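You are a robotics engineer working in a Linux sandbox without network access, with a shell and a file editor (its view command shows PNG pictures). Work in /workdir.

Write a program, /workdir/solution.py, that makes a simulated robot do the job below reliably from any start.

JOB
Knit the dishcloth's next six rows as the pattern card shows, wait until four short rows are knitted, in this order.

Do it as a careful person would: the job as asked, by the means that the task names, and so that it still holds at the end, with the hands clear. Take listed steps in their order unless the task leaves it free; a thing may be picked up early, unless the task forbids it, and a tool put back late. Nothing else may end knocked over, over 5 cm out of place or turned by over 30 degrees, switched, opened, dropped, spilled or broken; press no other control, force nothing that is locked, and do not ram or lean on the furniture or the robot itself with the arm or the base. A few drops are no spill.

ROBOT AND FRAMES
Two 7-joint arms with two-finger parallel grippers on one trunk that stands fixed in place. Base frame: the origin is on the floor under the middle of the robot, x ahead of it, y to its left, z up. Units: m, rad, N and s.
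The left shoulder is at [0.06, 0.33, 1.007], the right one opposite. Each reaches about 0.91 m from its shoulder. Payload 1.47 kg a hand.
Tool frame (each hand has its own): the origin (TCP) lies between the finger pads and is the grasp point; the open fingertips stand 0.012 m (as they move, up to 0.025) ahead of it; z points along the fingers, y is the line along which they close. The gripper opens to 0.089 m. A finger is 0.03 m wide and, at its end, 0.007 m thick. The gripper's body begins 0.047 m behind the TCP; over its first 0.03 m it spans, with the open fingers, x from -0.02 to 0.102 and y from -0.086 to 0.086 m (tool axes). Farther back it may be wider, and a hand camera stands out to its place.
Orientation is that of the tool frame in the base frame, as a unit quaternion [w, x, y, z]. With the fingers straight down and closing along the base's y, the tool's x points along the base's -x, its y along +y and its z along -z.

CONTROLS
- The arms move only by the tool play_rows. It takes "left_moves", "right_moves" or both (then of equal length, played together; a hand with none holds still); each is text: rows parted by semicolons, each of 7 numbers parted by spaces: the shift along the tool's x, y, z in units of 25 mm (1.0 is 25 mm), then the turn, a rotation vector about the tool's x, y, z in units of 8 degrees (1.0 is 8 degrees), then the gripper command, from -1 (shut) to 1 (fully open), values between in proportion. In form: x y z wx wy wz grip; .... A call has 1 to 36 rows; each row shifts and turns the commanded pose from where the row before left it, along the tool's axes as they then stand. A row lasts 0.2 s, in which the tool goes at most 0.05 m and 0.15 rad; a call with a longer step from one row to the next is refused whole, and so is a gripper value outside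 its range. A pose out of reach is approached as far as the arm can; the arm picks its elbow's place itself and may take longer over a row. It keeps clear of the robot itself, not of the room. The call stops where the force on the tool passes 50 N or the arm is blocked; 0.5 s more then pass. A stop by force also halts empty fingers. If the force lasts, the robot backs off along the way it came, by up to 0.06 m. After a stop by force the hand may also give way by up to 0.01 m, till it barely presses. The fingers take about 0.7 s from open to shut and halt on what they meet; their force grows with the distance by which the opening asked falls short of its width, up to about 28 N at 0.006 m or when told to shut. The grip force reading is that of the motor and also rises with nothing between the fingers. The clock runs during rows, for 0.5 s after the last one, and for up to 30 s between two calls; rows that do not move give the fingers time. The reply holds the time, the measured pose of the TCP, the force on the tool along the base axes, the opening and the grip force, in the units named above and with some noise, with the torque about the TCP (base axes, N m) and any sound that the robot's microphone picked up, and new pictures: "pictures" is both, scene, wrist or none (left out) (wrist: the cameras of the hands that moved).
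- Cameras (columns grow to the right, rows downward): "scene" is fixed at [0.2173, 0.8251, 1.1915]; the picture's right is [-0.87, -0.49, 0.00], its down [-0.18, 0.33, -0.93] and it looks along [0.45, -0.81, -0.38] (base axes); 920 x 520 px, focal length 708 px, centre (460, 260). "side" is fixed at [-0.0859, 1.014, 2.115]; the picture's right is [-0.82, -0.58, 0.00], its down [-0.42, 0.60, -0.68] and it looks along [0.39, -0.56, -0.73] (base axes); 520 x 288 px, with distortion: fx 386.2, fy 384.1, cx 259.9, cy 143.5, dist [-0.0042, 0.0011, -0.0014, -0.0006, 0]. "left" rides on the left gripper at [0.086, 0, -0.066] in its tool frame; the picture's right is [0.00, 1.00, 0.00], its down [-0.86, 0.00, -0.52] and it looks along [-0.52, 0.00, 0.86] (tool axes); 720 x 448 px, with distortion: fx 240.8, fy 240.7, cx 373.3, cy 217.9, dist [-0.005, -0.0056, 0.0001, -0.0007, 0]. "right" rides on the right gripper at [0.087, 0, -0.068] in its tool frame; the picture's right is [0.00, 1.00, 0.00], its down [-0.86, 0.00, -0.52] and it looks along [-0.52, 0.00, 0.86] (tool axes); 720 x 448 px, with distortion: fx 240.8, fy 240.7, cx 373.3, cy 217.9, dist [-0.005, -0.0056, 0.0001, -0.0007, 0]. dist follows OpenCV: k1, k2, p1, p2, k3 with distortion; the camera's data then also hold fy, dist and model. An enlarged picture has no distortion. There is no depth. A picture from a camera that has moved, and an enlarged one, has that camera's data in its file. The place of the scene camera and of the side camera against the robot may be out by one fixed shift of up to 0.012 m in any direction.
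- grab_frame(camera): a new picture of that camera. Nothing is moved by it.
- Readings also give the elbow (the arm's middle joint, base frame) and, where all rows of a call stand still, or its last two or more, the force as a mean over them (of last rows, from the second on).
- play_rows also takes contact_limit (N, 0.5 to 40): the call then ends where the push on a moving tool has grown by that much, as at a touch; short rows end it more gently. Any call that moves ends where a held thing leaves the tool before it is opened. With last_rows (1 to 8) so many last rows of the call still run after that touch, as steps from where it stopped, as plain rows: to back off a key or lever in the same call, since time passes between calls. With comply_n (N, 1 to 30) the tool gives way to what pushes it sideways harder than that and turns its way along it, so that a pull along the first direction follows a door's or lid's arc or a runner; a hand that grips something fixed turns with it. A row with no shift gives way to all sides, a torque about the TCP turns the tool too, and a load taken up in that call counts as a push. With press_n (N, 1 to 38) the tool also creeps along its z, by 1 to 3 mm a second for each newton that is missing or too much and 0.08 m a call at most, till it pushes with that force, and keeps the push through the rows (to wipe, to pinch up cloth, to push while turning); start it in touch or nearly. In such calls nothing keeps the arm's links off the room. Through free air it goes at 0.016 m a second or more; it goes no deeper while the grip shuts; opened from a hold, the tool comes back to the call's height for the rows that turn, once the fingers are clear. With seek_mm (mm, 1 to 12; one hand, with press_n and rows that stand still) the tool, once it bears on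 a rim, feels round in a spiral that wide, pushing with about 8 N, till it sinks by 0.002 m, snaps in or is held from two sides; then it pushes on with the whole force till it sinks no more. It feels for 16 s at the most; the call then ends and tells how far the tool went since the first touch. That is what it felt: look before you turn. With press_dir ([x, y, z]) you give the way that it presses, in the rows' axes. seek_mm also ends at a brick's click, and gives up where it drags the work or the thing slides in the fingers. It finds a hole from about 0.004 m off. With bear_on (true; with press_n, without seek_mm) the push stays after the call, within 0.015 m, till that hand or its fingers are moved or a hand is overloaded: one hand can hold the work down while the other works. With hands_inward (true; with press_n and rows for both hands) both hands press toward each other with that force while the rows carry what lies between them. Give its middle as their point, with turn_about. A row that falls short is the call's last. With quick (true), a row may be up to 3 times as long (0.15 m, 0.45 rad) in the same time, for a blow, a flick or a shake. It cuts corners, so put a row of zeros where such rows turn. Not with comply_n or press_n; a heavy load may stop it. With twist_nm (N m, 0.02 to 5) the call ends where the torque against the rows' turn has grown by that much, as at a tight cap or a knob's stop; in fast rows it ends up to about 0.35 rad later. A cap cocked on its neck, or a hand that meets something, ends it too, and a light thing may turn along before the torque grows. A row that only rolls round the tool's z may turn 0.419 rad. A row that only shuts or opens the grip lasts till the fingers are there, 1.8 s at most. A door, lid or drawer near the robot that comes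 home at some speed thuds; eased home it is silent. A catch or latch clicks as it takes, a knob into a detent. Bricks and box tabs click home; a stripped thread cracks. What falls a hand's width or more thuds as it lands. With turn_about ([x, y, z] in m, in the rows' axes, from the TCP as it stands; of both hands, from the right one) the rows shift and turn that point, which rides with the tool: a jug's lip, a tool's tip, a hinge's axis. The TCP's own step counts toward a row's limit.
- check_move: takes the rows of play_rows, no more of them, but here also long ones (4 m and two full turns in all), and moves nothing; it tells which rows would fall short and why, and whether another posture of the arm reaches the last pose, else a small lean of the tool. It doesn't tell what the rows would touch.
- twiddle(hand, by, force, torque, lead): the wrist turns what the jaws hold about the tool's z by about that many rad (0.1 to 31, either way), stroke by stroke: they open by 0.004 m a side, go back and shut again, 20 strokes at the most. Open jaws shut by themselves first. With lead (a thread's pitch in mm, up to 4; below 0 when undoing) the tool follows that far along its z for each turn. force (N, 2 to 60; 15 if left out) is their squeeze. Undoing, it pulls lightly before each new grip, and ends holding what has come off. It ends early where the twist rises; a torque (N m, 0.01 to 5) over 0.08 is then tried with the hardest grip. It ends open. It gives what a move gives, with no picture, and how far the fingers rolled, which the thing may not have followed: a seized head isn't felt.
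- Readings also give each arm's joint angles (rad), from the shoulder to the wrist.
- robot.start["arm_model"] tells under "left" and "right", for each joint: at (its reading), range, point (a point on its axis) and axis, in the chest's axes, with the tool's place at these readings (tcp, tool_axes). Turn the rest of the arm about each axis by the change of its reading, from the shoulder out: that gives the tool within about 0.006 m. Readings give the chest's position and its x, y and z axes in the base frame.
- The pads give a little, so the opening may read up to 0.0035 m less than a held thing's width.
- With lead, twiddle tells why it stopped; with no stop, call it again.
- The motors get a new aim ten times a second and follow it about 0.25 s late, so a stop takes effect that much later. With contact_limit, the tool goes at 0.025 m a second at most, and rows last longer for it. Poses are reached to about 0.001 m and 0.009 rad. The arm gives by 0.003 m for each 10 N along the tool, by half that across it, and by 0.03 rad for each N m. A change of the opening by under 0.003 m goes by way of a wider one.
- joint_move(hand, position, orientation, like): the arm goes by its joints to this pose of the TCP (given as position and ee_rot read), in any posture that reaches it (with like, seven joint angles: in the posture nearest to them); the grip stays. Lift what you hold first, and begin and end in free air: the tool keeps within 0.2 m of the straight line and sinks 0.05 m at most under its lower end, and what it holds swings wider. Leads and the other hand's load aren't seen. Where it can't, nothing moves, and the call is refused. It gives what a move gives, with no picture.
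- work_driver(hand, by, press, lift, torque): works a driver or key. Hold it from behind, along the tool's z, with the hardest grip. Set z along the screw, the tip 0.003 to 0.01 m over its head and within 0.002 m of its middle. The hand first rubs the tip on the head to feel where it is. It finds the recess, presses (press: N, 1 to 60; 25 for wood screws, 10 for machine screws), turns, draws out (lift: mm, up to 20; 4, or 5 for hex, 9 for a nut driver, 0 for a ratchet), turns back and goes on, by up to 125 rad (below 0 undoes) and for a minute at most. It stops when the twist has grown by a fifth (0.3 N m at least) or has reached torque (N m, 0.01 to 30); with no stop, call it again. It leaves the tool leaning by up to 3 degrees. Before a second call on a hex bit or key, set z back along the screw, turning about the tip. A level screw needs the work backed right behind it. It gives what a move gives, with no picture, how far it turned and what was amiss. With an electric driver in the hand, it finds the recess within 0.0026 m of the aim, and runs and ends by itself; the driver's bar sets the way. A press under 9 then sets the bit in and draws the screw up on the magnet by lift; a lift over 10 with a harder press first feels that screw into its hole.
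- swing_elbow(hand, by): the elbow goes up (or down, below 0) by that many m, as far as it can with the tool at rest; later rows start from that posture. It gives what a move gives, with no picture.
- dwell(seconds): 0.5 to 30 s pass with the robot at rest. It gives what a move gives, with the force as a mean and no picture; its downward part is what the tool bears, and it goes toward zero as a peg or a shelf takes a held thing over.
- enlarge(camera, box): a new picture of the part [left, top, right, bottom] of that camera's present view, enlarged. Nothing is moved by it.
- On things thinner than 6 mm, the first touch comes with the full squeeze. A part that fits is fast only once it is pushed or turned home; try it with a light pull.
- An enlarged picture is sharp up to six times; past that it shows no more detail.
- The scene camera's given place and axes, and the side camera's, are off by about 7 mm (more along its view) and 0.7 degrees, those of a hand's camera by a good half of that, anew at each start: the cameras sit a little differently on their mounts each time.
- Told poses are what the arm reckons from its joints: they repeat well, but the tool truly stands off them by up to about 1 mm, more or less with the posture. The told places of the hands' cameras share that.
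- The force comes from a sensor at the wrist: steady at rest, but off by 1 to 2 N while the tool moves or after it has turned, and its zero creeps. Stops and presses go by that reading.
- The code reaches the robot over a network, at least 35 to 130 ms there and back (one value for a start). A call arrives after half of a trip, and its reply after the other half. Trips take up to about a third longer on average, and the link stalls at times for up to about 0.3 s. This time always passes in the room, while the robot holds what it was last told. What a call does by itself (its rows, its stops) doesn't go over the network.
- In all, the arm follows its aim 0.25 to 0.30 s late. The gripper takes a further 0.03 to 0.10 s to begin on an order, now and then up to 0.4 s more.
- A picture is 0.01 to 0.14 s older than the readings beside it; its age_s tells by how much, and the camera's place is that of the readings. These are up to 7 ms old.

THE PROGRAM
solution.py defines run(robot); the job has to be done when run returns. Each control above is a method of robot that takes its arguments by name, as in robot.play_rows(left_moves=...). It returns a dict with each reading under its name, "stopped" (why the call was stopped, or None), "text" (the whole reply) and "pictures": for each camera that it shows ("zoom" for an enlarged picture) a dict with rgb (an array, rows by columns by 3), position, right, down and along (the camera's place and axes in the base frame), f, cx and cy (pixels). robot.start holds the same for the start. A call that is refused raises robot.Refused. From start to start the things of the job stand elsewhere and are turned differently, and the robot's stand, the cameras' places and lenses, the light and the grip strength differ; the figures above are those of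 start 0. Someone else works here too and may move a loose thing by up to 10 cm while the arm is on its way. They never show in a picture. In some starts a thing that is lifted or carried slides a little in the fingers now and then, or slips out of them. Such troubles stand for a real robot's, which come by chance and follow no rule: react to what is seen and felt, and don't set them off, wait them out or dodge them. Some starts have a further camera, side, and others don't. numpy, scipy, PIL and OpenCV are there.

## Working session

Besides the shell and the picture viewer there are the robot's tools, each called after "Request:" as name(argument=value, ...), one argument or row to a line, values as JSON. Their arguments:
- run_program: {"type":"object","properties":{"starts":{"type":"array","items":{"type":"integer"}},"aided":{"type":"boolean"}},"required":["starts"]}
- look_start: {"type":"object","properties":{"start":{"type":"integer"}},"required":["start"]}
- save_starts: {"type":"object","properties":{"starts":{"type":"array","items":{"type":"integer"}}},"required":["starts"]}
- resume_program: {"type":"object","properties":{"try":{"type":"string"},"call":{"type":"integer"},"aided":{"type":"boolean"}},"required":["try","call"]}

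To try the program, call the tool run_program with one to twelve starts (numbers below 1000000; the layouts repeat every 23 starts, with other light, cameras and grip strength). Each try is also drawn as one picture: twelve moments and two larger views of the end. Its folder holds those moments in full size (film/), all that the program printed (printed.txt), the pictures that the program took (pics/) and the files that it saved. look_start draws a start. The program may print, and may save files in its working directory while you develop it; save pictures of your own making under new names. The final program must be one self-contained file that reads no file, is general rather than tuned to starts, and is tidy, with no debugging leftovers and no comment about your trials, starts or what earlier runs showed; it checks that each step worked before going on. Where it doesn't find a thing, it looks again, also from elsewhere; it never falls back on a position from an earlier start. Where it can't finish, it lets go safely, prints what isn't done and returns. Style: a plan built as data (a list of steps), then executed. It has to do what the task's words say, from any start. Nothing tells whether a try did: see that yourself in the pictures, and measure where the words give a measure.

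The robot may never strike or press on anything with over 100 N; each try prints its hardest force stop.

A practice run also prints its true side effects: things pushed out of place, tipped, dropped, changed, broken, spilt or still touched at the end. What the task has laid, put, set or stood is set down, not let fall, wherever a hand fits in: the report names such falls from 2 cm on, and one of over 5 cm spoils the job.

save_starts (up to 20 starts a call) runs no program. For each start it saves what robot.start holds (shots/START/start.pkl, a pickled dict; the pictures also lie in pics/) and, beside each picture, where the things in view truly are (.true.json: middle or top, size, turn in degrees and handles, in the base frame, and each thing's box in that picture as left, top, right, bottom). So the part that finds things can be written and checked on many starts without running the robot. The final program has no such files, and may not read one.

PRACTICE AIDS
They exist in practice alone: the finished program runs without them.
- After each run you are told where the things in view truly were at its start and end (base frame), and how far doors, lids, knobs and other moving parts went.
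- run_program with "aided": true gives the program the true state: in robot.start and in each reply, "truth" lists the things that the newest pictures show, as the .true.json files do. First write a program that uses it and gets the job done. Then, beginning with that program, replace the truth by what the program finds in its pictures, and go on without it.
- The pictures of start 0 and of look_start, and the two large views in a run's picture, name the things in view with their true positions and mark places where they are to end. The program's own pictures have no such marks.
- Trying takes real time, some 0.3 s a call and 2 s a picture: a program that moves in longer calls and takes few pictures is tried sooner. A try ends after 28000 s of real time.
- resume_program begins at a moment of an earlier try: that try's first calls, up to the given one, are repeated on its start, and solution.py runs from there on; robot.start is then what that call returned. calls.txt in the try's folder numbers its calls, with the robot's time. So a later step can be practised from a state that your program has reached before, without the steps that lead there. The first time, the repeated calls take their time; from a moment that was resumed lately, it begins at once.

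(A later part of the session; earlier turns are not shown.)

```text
truly, at the start (base frame, m): knitting machine middle [0.575, -0.1, 0.736], turned -90.0 degrees; stitch dial middle [0.551, 0.176, 0.834], turned to 120.0 degrees (shut 0.0, open 240.0); carriage handle middle [0.587, 0.176, 0.861], turned to 0.0 degrees (shut 0.0, open 80.0); thirty-seventh right needle middle [0.606, -0.337, 0.795], slid to 0.0 (shut 0.0, open 0.07); thirty-eighth right needle middle [0.606, -0.344, 0.795], slid to 0.0 (shut 0.0, open 0.07); thirty-sixth right needle middle [0.606, -0.331, 0.795], slid to 0.0 (shut 0.0, open 0.07); thirty-ninth right needle middle [0.606, -0.35, 0.795], slid to 0.0 (shut 0.0, open 0.07); thirty-fifth right needle middle [0.606, -0.324, 0.795], slid to 0.0 (shut 0.0, open 0.07); fortieth right needle middle [0.606, -0.357, 0.795], slid to 0.0 (shut 0.0, open 0.07); thirty-fourth right needle middle [0.606, -0.318, 0.795], slid to 0.0 (shut 0.0, open 0.07); forty-first right needle middle [0.606, -0.363, 0.795], slid to 0.0 (shut 0.0, open 0.07); thirty-third right needle middle [0.606, -0.311, 0.795], slid to 0.0 (shut 0.0, open 0.07); forty-second right needle middle [0.606, -0.37, 0.795], slid to 0.0 (shut 0.0, open 0.07); thirty-second right needle middle [0.606, -0.305, 0.795], slid to 0.0 (shut 0.0, open 0.07); forty-third right needle middle [0.606, -0.376, 0.795], slid to 0.0 (shut 0.0, open 0.07); thirty-first right needle middle [0.606, -0.298, 0.795], slid to 0.0 (shut 0.0, open 0.07)
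truly, at the end (base frame, m): knitting machine middle [0.575, -0.1, 0.736], turned -90.0 degrees; stitch dial middle [0.551, 0.177, 0.834], turned to 120.0 degrees (shut 0.0, open 240.0); carriage middle [0.544, 0.177, 0.813], slid to -0.277 (shut -0.44, open 0.44); carriage handle middle [0.587, 0.177, 0.861], turned to 0.0 degrees (shut 0.0, open 80.0); left hold lever middle [0.587, 0.256, 0.805], slid to 0.0 (shut 0.0, open 0.013); left slip lever middle [0.613, 0.276, 0.816], slid to 0.0 (shut 0.0, open 0.013); fifty-fourth right needle middle [0.606, -0.448, 0.795], slid to 0.0 (shut 0.0, open 0.07); fifty-fifth right needle middle [0.606, -0.454, 0.795], slid to 0.0 (shut 0.0, open 0.07); fifty-third right needle middle [0.606, -0.441, 0.795], slid to 0.0 (shut 0.0, open 0.07); fifty-sixth right needle middle [0.606, -0.461, 0.795], slid to 0.0 (shut 0.0, open 0.07); fifty-second right needle middle [0.606, -0.435, 0.795], slid to 0.0 (shut 0.0, open 0.07); fifty-seventh right needle middle [0.606, -0.467, 0.795], slid to 0.0 (shut 0.0, open 0.07); fifty-first right needle middle [0.606, -0.428, 0.795], slid to 0.0 (shut 0.0, open 0.07); fifty-eighth right needle middle [0.606, -0.474, 0.795], slid to 0.0 (shut 0.0, open 0.07); fiftieth right needle middle [0.606, -0.422, 0.795], slid to 0.0 (shut 0.0, open 0.07); fifty-ninth right needle middle [0.606, -0.48, 0.795], slid to 0.0 (shut 0.0, open 0.07)
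truly, parts that move: stitch dial turns from 0 (shut) to 240 (open) degrees: 120 at the start, 120 to 120 on the way, 120 at the end; carriage handle turns from 0 (shut) to 80 (open) degrees: 0 at the start, 0 to 0 on the way, 0 at the end; thirty-seventh right needle slides from 0 (shut) to 70 (open) mm: 0 at the start, 0 to 0 on the way, 0 at the end; thirty-eighth right needle slides from 0 (shut) to 70 (open) mm: 0 at the start, 0 to 0 on the way, 0 at the end; thirty-sixth right needle slides from 0 (shut) to 70 (open) mm: 0 at the start, 0 to 0 on the way, 0 at the end; thirty-ninth right needle slides from 0 (shut) to 70 (open) mm: 0 at the start, 0 to 0 on the way, 0 at the end; thirty-fifth right needle slides from 0 (shut) to 70 (open) mm: 0 at the start, 0 to 0 on the way, 0 at the end; fortieth right needle slides from 0 (shut) to 70 (open) mm: 0 at the start, 0 to 0 on the way, 0 at the end
Rows 30 to 35 are knitted.

start 320: the program ran to its end; ended at 293 s after 147 calls; force stops 0; side effects: none; picture: runs/039_start320/film.png
truly, at the start (base frame, m): knitting machine middle [0.675, -0.05, 0.736], turned -90.0 degrees; twenty-ninth right needle middle [0.706, -0.235, 0.795], slid to 0.0 (shut 0.0, open 0.07); thirtieth right needle middle [0.706, -0.242, 0.795], slid to 0.0 (shut 0.0, open 0.07); twenty-eighth right needle middle [0.706, -0.229, 0.795], slid to 0.0 (shut 0.0, open 0.07); thirty-first right needle middle [0.706, -0.248, 0.795], slid to 0.0 (shut 0.0, open 0.07); twenty-seventh right needle middle [0.706, -0.222, 0.795], slid to 0.0 (shut 0.0, open 0.07); thirty-second right needle middle [0.706, -0.255, 0.795], slid to 0.0 (shut 0.0, open 0.07); twenty-sixth right needle middle [0.706, -0.216, 0.795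], slid to 0.0 (shut 0.0, open 0.07); thirty-third right needle middle [0.706, -0.261, 0.795], slid to 0.0 (shut 0.0, open 0.07); twenty-fifth right needle middle [0.706, -0.209, 0.795], slid to 0.0 (shut 0.0, open 0.07); thirty-fourth right needle middle [0.706, -0.268, 0.795], slid to 0.0 (shut 0.0, open 0.07); twenty-fourth right needle middle [0.706, -0.203, 0.795], slid to 0.0 (shut 0.0, open 0.07); thirty-fifth right needle middle [0.706, -0.274, 0.795], slid to 0.0 (shut 0.0, open 0.07); twenty-third right needle middle [0.706, -0.196, 0.795], slid to 0.0 (shut 0.0, open 0.07); thirty-sixth right needle middle [0.706, -0.281, 0.795], slid to 0.0 (shut 0.0, open 0.07); twenty-second right needle middle [0.706, -0.19, 0.795], slid to 0.0 (shut 0.0, open 0.07)
truly, at the end (base frame, m): knitting machine middle [0.675, -0.05, 0.736], turned -90.0 degrees; stitch dial middle [0.651, 0.226, 0.834], turned to 120.0 degrees (shut 0.0, open 240.0); carriage middle [0.644, 0.226, 0.813], slid to -0.2763 (shut -0.44, open 0.44); carriage handle middle [0.687, 0.226, 0.861], turned to 0.0 degrees (shut 0.0, open 80.0); left hold lever middle [0.687, 0.305, 0.805], slid to 0.0 (shut 0.0, open 0.013); left slip lever middle [0.713, 0.325, 0.816], slid to 0.0 (shut 0.0, open 0.013); fifty-fourth right needle middle [0.705, -0.398, 0.795], slid to 0.0 (shut 0.0, open 0.07); fifty-fifth right needle middle [0.705, -0.404, 0.795], slid to 0.0 (shut 0.0, open 0.07); fifty-third right needle middle [0.705, -0.391, 0.795], slid to 0.0 (shut 0.0, open 0.07); fifty-sixth right needle middle [0.705, -0.411, 0.795], slid to 0.0 (shut 0.0, open 0.07); fifty-second right needle middle [0.705, -0.385, 0.795], slid to 0.0 (shut 0.0, open 0.07); fifty-seventh right needle middle [0.705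, -0.417, 0.795], slid to 0.0 (shut 0.0, open 0.07); fifty-first right needle middle [0.705, -0.378, 0.795], slid to 0.0 (shut 0.0, open 0.07); fifty-eighth right needle middle [0.705, -0.424, 0.795], slid to 0.0 (shut 0.0, open 0.07); fiftieth right needle middle [0.705, -0.372, 0.795], slid to 0.0 (shut 0.0, open 0.07); fifty-ninth right needle middle [0.705, -0.43, 0.795], slid to 0.0 (shut 0.0, open 0.07)
truly, parts that move: twenty-ninth right needle slides from 0 (shut) to 70 (open) mm: 0 at the start, 0 to 0 on the way, 0 at the end; thirtieth right needle slides from 0 (shut) to 70 (open) mm: 0 at the start, 0 to 0 on the way, 0 at the end; twenty-eighth right needle slides from 0 (shut) to 70 (open) mm: 0 at the start, 0 to 0 on the way, 0 at the end; thirty-first right needle slides from 0 (shut) to 70 (open) mm: 0 at the start, 0 to 0 on the way, 0 at the end; twenty-seventh right needle slides from 0 (shut) to 70 (open) mm: 0 at the start, 0 to 0 on the way, 0 at the end; thirty-second right needle slides from 0 (shut) to 70 (open) mm: 0 at the start, 0 to 0 on the way, 0 at the end; twenty-sixth right needle slides from 0 (shut) to 70 (open) mm: 0 at the start, 0 to 0 on the way, 0 at the end; thirty-third right needle slides from 0 (shut) to 70 (open) mm: 0 at the start, 0 to 0 on the way, 0 at the end
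Rows 30 to 35 are knitted.

start 321: the program ran to its end; ended at 294 s after 146 calls; force stops 0; side effects: none; picture: runs/039_start321/film.png
truly, at the start (base frame, m): knitting machine middle [0.625, 0.0, 0.736], turned -90.0 degrees; stitch dial middle [0.601, 0.276, 0.834], turned to 120.0 degrees (shut 0.0, open 240.0); carriage handle middle [0.637, 0.276, 0.861], turned to 0.0 degrees (shut 0.0, open 80.0); carriage middle [0.594, 0.276, 0.813], slid to -0.276 (shut -0.44, open 0.44); fourteenth left needle middle [0.586, 0.088, 0.795], slid to 0.0695 (shut 0.0, open 0.07); thirteenth left needle middle [0.586, 0.081, 0.795], slid to 0.0695 (shut 0.0, open 0.07); twelfth left needle middle [0.586, 0.075, 0.795], slid to 0.0695 (shut 0.0, open 0.07); eleventh left needle middle [0.586, 0.068, 0.795], slid to 0.0695 (shut 0.0, open 0.07); tenth left needle middle [0.586, 0.062, 0.795], slid to 0.0695 (shut 0.0, open 0.07); ninth left needle middle [0.586, 0.055, 0.795], slid to 0.0695 (shut 0.0, open 0.07); eighth left needle middle [0.586, 0.049, 0.795], slid to 0.0695 (shut 0.0, open 0.07); right hold lever middle [0.637, 0.197, 0.805], slid to 0.0 (shut 0.0, open 0.013); seventh left needle middle [0.586, 0.042, 0.795], slid to 0.0695 (shut 0.0, open 0.07); sixth left needle middle [0.586, 0.036, 0.795], slid to 0.0695 (shut 0.0, open 0.07); fifth left needle middle [0.586, 0.029, 0.795], slid to 0.0695 (shut 0.0, open 0.07); right slip lever middle [0.663, 0.177, 0.816], slid to 0.0 (shut 0.0, open 0.013)
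truly, at the end (base frame, m): knitting machine middle [0.625, 0.0, 0.736], turned -90.0 degrees; stitch dial middle [0.601, 0.276, 0.834], turned to 120.0 degrees (shut 0.0, open 240.0); carriage middle [0.594, 0.276, 0.813], slid to -0.2759 (shut -0.44, open 0.44); carriage handle middle [0.637, 0.276, 0.861], turned to 0.0 degrees (shut 0.0, open 80.0); left hold lever middle [0.637, 0.354, 0.805], slid to 0.0 (shut 0.0, open 0.013); left slip lever middle [0.663, 0.374, 0.816], slid to 0.0 (shut 0.0, open 0.013); fifty-fourth right needle middle [0.655, -0.348, 0.795], slid to 0.0 (shut 0.0, open 0.07); fifty-fifth right needle middle [0.655, -0.354, 0.795], slid to 0.0 (shut 0.0, open 0.07); fifty-third right needle middle [0.655, -0.341, 0.795], slid to 0.0 (shut 0.0, open 0.07); fifty-sixth right needle middle [0.655, -0.361, 0.795], slid to 0.0 (shut 0.0, open 0.07); fifty-second right needle middle [0.655, -0.335, 0.795], slid to 0.0 (shut 0.0, open 0.07); fifty-seventh right needle middle [0.655, -0.367, 0.795], slid to 0.0 (shut 0.0, open 0.07); fifty-first right needle middle [0.655, -0.328, 0.795], slid to 0.0 (shut 0.0, open 0.07); fifty-eighth right needle middle [0.655, -0.374, 0.795], slid to 0.0 (shut 0.0, open 0.07); fiftieth right needle middle [0.655, -0.322, 0.795], slid to 0.0 (shut 0.0, open 0.07); fifty-ninth right needle middle [0.655, -0.38, 0.795], slid to 0.0 (shut 0.0, open 0.07)
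truly, parts that move: stitch dial turns from 0 (shut) to 240 (open) degrees: 120 at the start, 120 to 120 on the way, 120 at the end; carriage handle turns from 0 (shut) to 80 (open) degrees: 0 at the start, 0 to 0 on the way, 0 at the end; carriage slides from -440 (shut) to 440 (open) mm: -276 at the start, -276 to 231.5 on the way, -275.9 at the end; fourteenth left needle slides from 0 (shut) to 70 (open) mm: 69.5 at the start, 22.3 to 69.5 on the way, 22.3 at the end; thirteenth left needle slides from 0 (shut) to 70 (open) mm: 69.5 at the start, 22.3 to 69.5 on the way, 22.3 at the end; twelfth left needle slides from 0 (shut) to 70 (open) mm: 69.5 at the start, 22.3 to 69.5 on the way, 22.3 at the end; eleventh left needle slides from 0 (shut) to 70 (open) mm: 69.5 at the start, 22.3 to 69.5 on the way, 22.3 at the end; tenth left needle slides from 0 (shut) to 70 (open) mm: 69.5 at the start, 22.3 to 69.5 on the way, 22.3 at the end
Rows 30 to 35 are knitted.

start 322: the program ran to its end; ended at 294 s after 147 calls; force stops 0; side effects: none; picture: runs/039_start322/film.png
truly, at the start (base frame, m): knitting machine middle [0.675, -0.05, 0.736], turned -90.0 degrees; stitch dial middle [0.651, 0.226, 0.834], turned to 120.0 degrees (shut 0.0, open 240.0); carriage middle [0.644, 0.226, 0.813], slid to -0.276 (shut -0.44, open 0.44); carriage handle middle [0.687, 0.226, 0.861], turned to 0.0 degrees (shut 0.0, open 80.0); right hold lever middle [0.687, 0.147, 0.805], slid to 0.0 (shut 0.0, open 0.013); fourteenth left needle middle [0.636, 0.038, 0.795], slid to 0.0695 (shut 0.0, open 0.07); thirteenth left needle middle [0.636, 0.031, 0.795], slid to 0.0695 (shut 0.0, open 0.07); twelfth left needle middle [0.636, 0.025, 0.795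], slid to 0.0695 (shut 0.0, open 0.07); eleventh left needle middle [0.636, 0.018, 0.795], slid to 0.0695 (shut 0.0, open 0.07); tenth left needle middle [0.636, 0.012, 0.795], slid to 0.0695 (shut 0.0, open 0.07); left hold lever middle [0.687, 0.304, 0.805], slid to 0.0 (shut 0.0, open 0.013); right slip lever middle [0.713, 0.127, 0.816], slid to 0.0 (shut 0.0, open 0.013); ninth left needle middle [0.636, 0.005, 0.795], slid to 0.0695 (shut 0.0, open 0.07); eighth left needle middle [0.636, -0.001, 0.795], slid to 0.0695 (shut 0.0, open 0.07); seventh left needle middle [0.636, -0.008, 0.795], slid to 0.0695 (shut 0.0, open 0.07); sixth left needle middle [0.636, -0.014, 0.795], slid to 0.0695 (shut 0.0, open 0.07)
truly, at the end (base frame, m): knitting machine middle [0.675, -0.05, 0.736], turned -90.0 degrees; stitch dial middle [0.651, 0.228, 0.834], turned to 120.0 degrees (shut 0.0, open 240.0); carriage middle [0.644, 0.228, 0.813], slid to -0.2783 (shut -0.44, open 0.44); carriage handle middle [0.687, 0.228, 0.861], turned to 0.0 degrees (shut 0.0, open 80.0); left hold lever middle [0.687, 0.307, 0.805], slid to 0.0 (shut 0.0, open 0.013); left slip lever middle [0.713, 0.327, 0.816], slid to 0.0 (shut 0.0, open 0.013); fifty-fourth right needle middle [0.705, -0.398, 0.795], slid to 0.0 (shut 0.0, open 0.07); fifty-fifth right needle middle [0.705, -0.404, 0.795], slid to 0.0 (shut 0.0, open 0.07); fifty-third right needle middle [0.705, -0.391, 0.795], slid to 0.0 (shut 0.0, open 0.07); fifty-sixth right needle middle [0.705, -0.411, 0.795], slid to 0.0 (shut 0.0, open 0.07); fifty-second right needle middle [0.705, -0.385, 0.795], slid to 0.0 (shut 0.0, open 0.07); fifty-seventh right needle middle [0.705, -0.417, 0.795], slid to 0.0 (shut 0.0, open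 0.07); fifty-first right needle middle [0.705, -0.378, 0.795], slid to 0.0 (shut 0.0, open 0.07); fifty-eighth right needle middle [0.705, -0.424, 0.795], slid to 0.0 (shut 0.0, open 0.07); fiftieth right needle middle [0.705, -0.372, 0.795], slid to 0.0 (shut 0.0, open 0.07); fifty-ninth right needle middle [0.705, -0.43, 0.795], slid to 0.0 (shut 0.0, open 0.07)
truly, parts that move: stitch dial turns from 0 (shut) to 240 (open) degrees: 120 at the start, 120 to 120 on the way, 120 at the end; carriage slides from -440 (shut) to 440 (open) mm: -276 at the start, -278.3 to 230.2 on the way, -278.3 at the end; carriage handle turns from 0 (shut) to 80 (open) degrees: 0 at the start, 0 to 0 on the way, 0 at the end; right hold lever slides from 0 (shut) to 13 (open) mm: 0 at the start, 0 to 13 on the way, -0 at the end; fourteenth left needle slides from 0 (shut) to 70 (open) mm: 69.5 at the start, 22.3 to 69.5 on the way, 22.3 at the end; thirteenth left needle slides from 0 (shut) to 70 (open) mm: 69.5 at the start, 22.3 to 69.5 on the way, 22.3 at the end; twelfth left needle slides from 0 (shut) to 70 (open) mm: 69.5 at the start, 22.3 to 69.5 on the way, 22.4 at the end; eleventh left needle slides from 0 (shut) to 70 (open) mm: 69.5 at the start, 22.2 to 69.5 on the way, 22.3 at the end
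Rows 30 to 35 are knitted.
```

```bash
cd /workdir && python - <<'E'
from PIL import Image, ImageDraw
import glob
S=list(range(311,323))
W,H=480,300
s=Image.new('RGB',(3*W,4*H))
for k,n in enumerate(S):
    z=sorted(glob.glob('runs/039_start%d/pics/*_zoom.png'%n))
    i=Image.open(z[-2]).convert('RGB').rotate(180).resize((W,H),Image.LANCZOS)
    ImageDraw.Draw(i).text((4,H-14),str(n),fill=(255,0,0))
    s.paste(i,((k%3)*W,(k//3)*H))
s.save('pics/end039.png')
W,H=480,271
s=Image.new('RGB',(3*W,4*H))
for k,n in enumerate(S):
    i=Image.open(sorted(glob.glob('runs/039_start%d/film/*.png'%n))[-1]).convert('RGB').resize((W,H),Image.LANCZOS)
    ImageDraw.Draw(i).text((4,4),str(n),fill=(255,0,0))
    s.paste(i,((k%3)*W,(k//3)*H))
s.save('pics/end039_scene.png')
E
cmp solution.py dev/main_v4.py && cmp solution.py runs/039_start322/solution.py && echo same; grep -n "open(\|truth\|pickle\|import os" solution.py; cat runs/03[89]*/printed.txt | sort | uniq -c
```

```text
same
     24 Rows 30 to 35 are knitted.
      1 Something was heard to fall.
```

View /workdir/pics/end039.png

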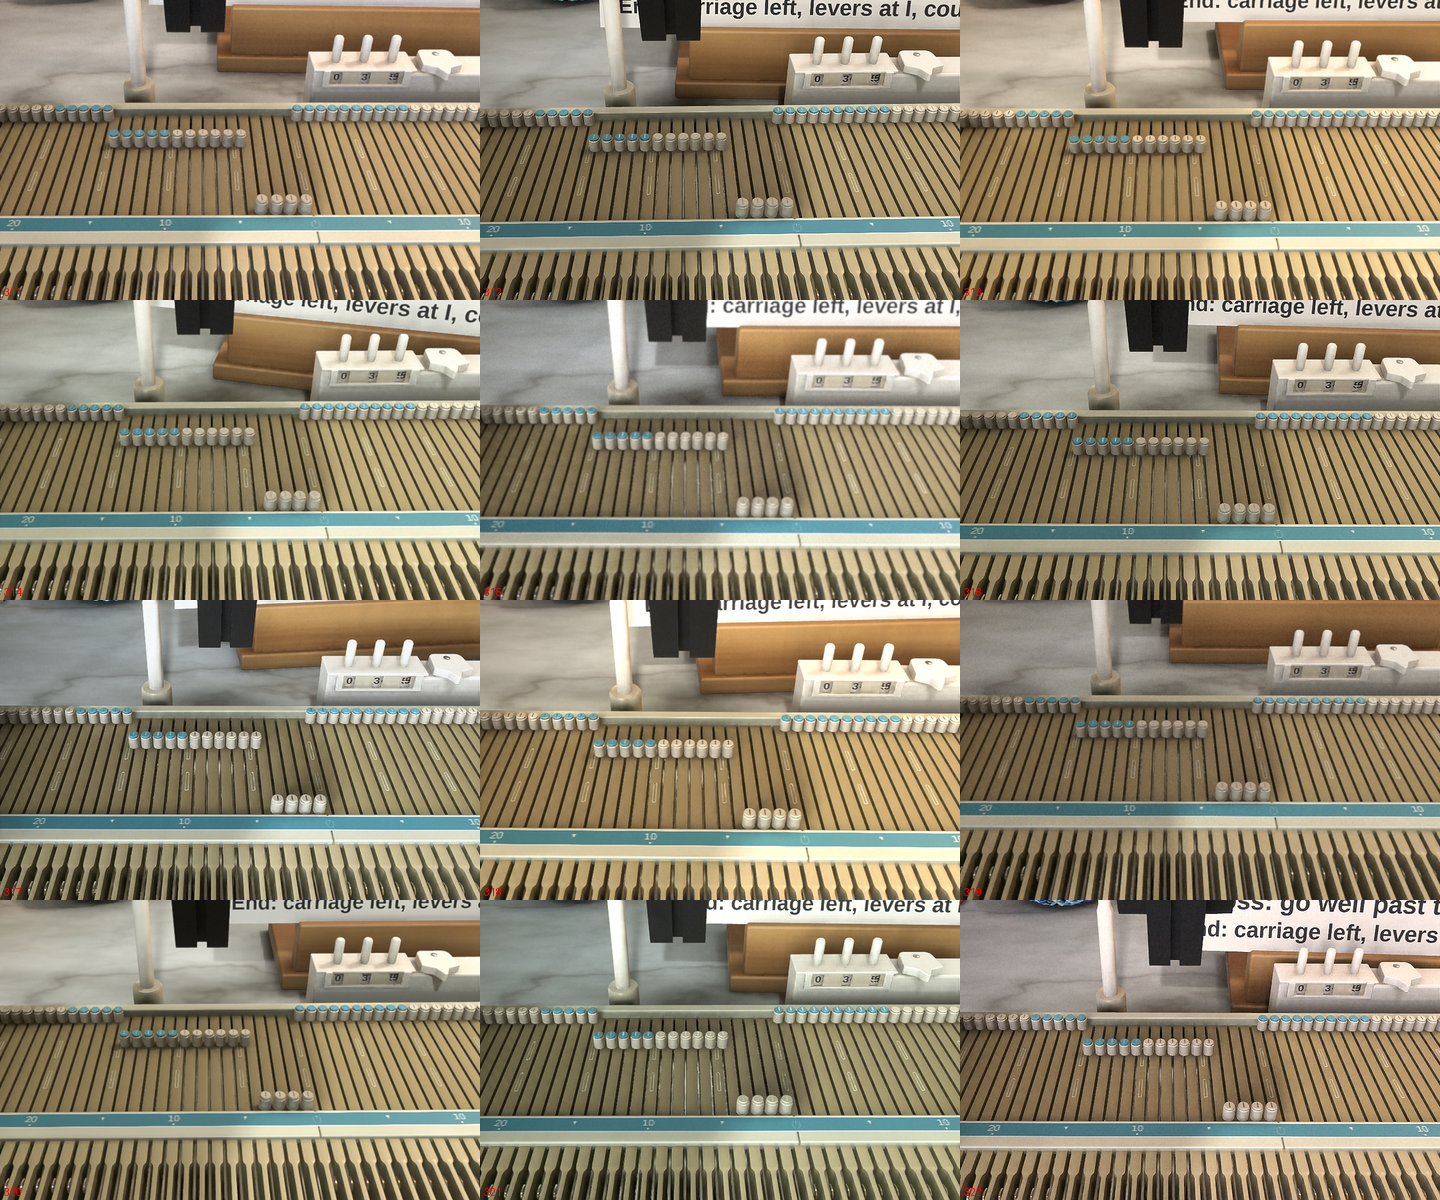

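View /workdir/pics/end039_scene.png

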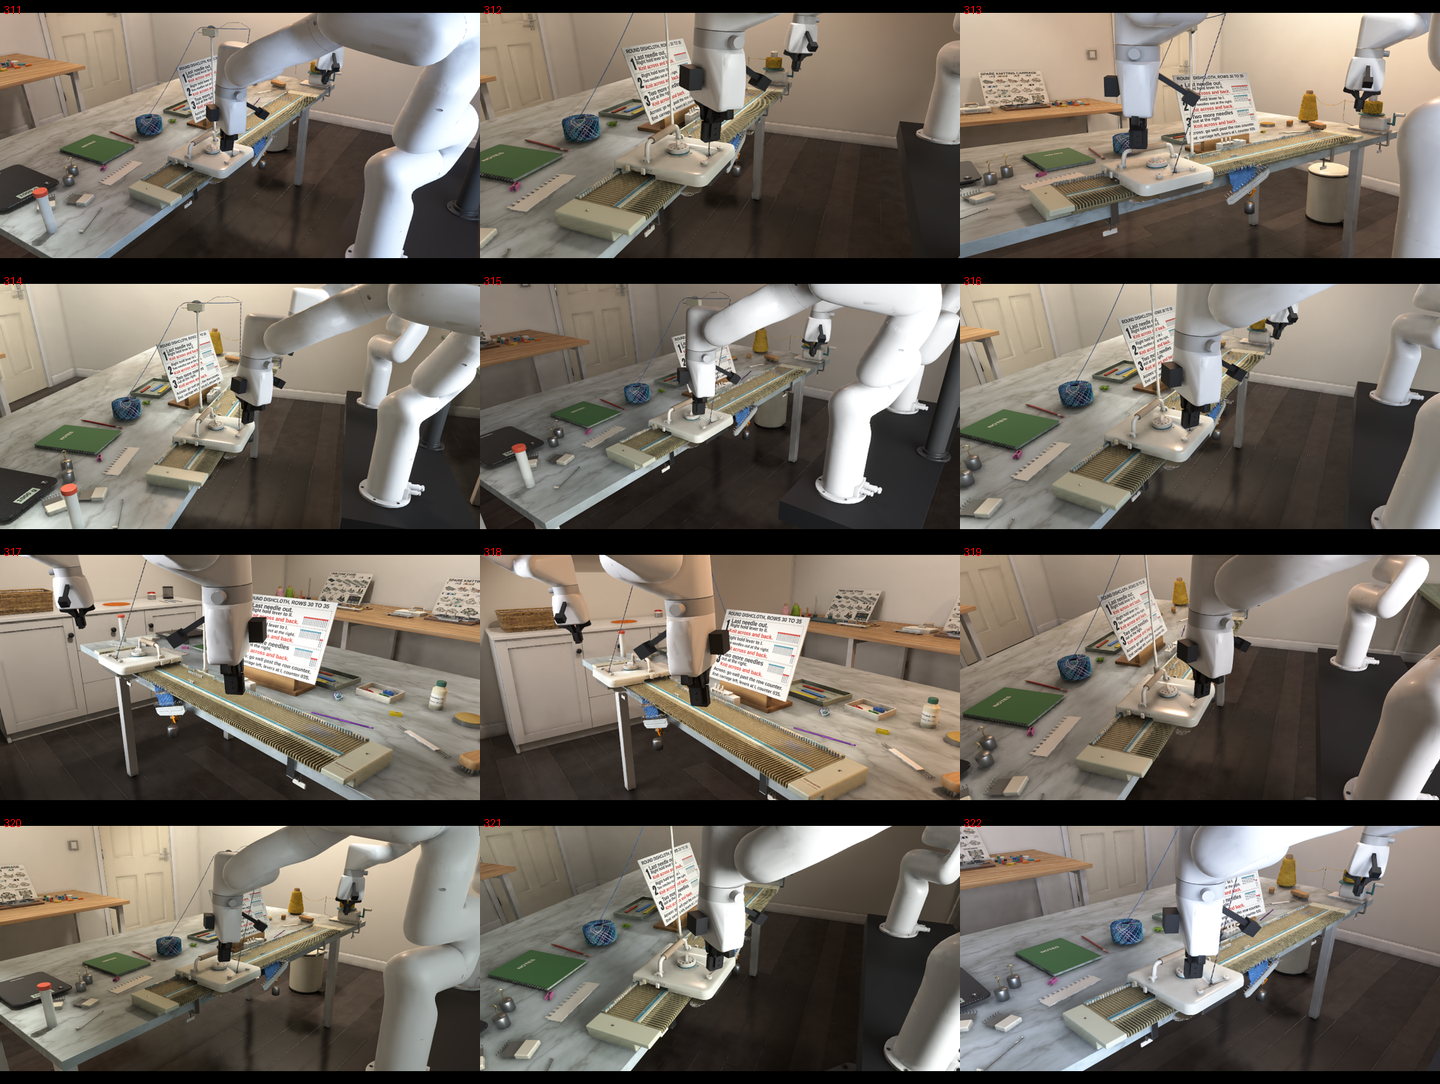

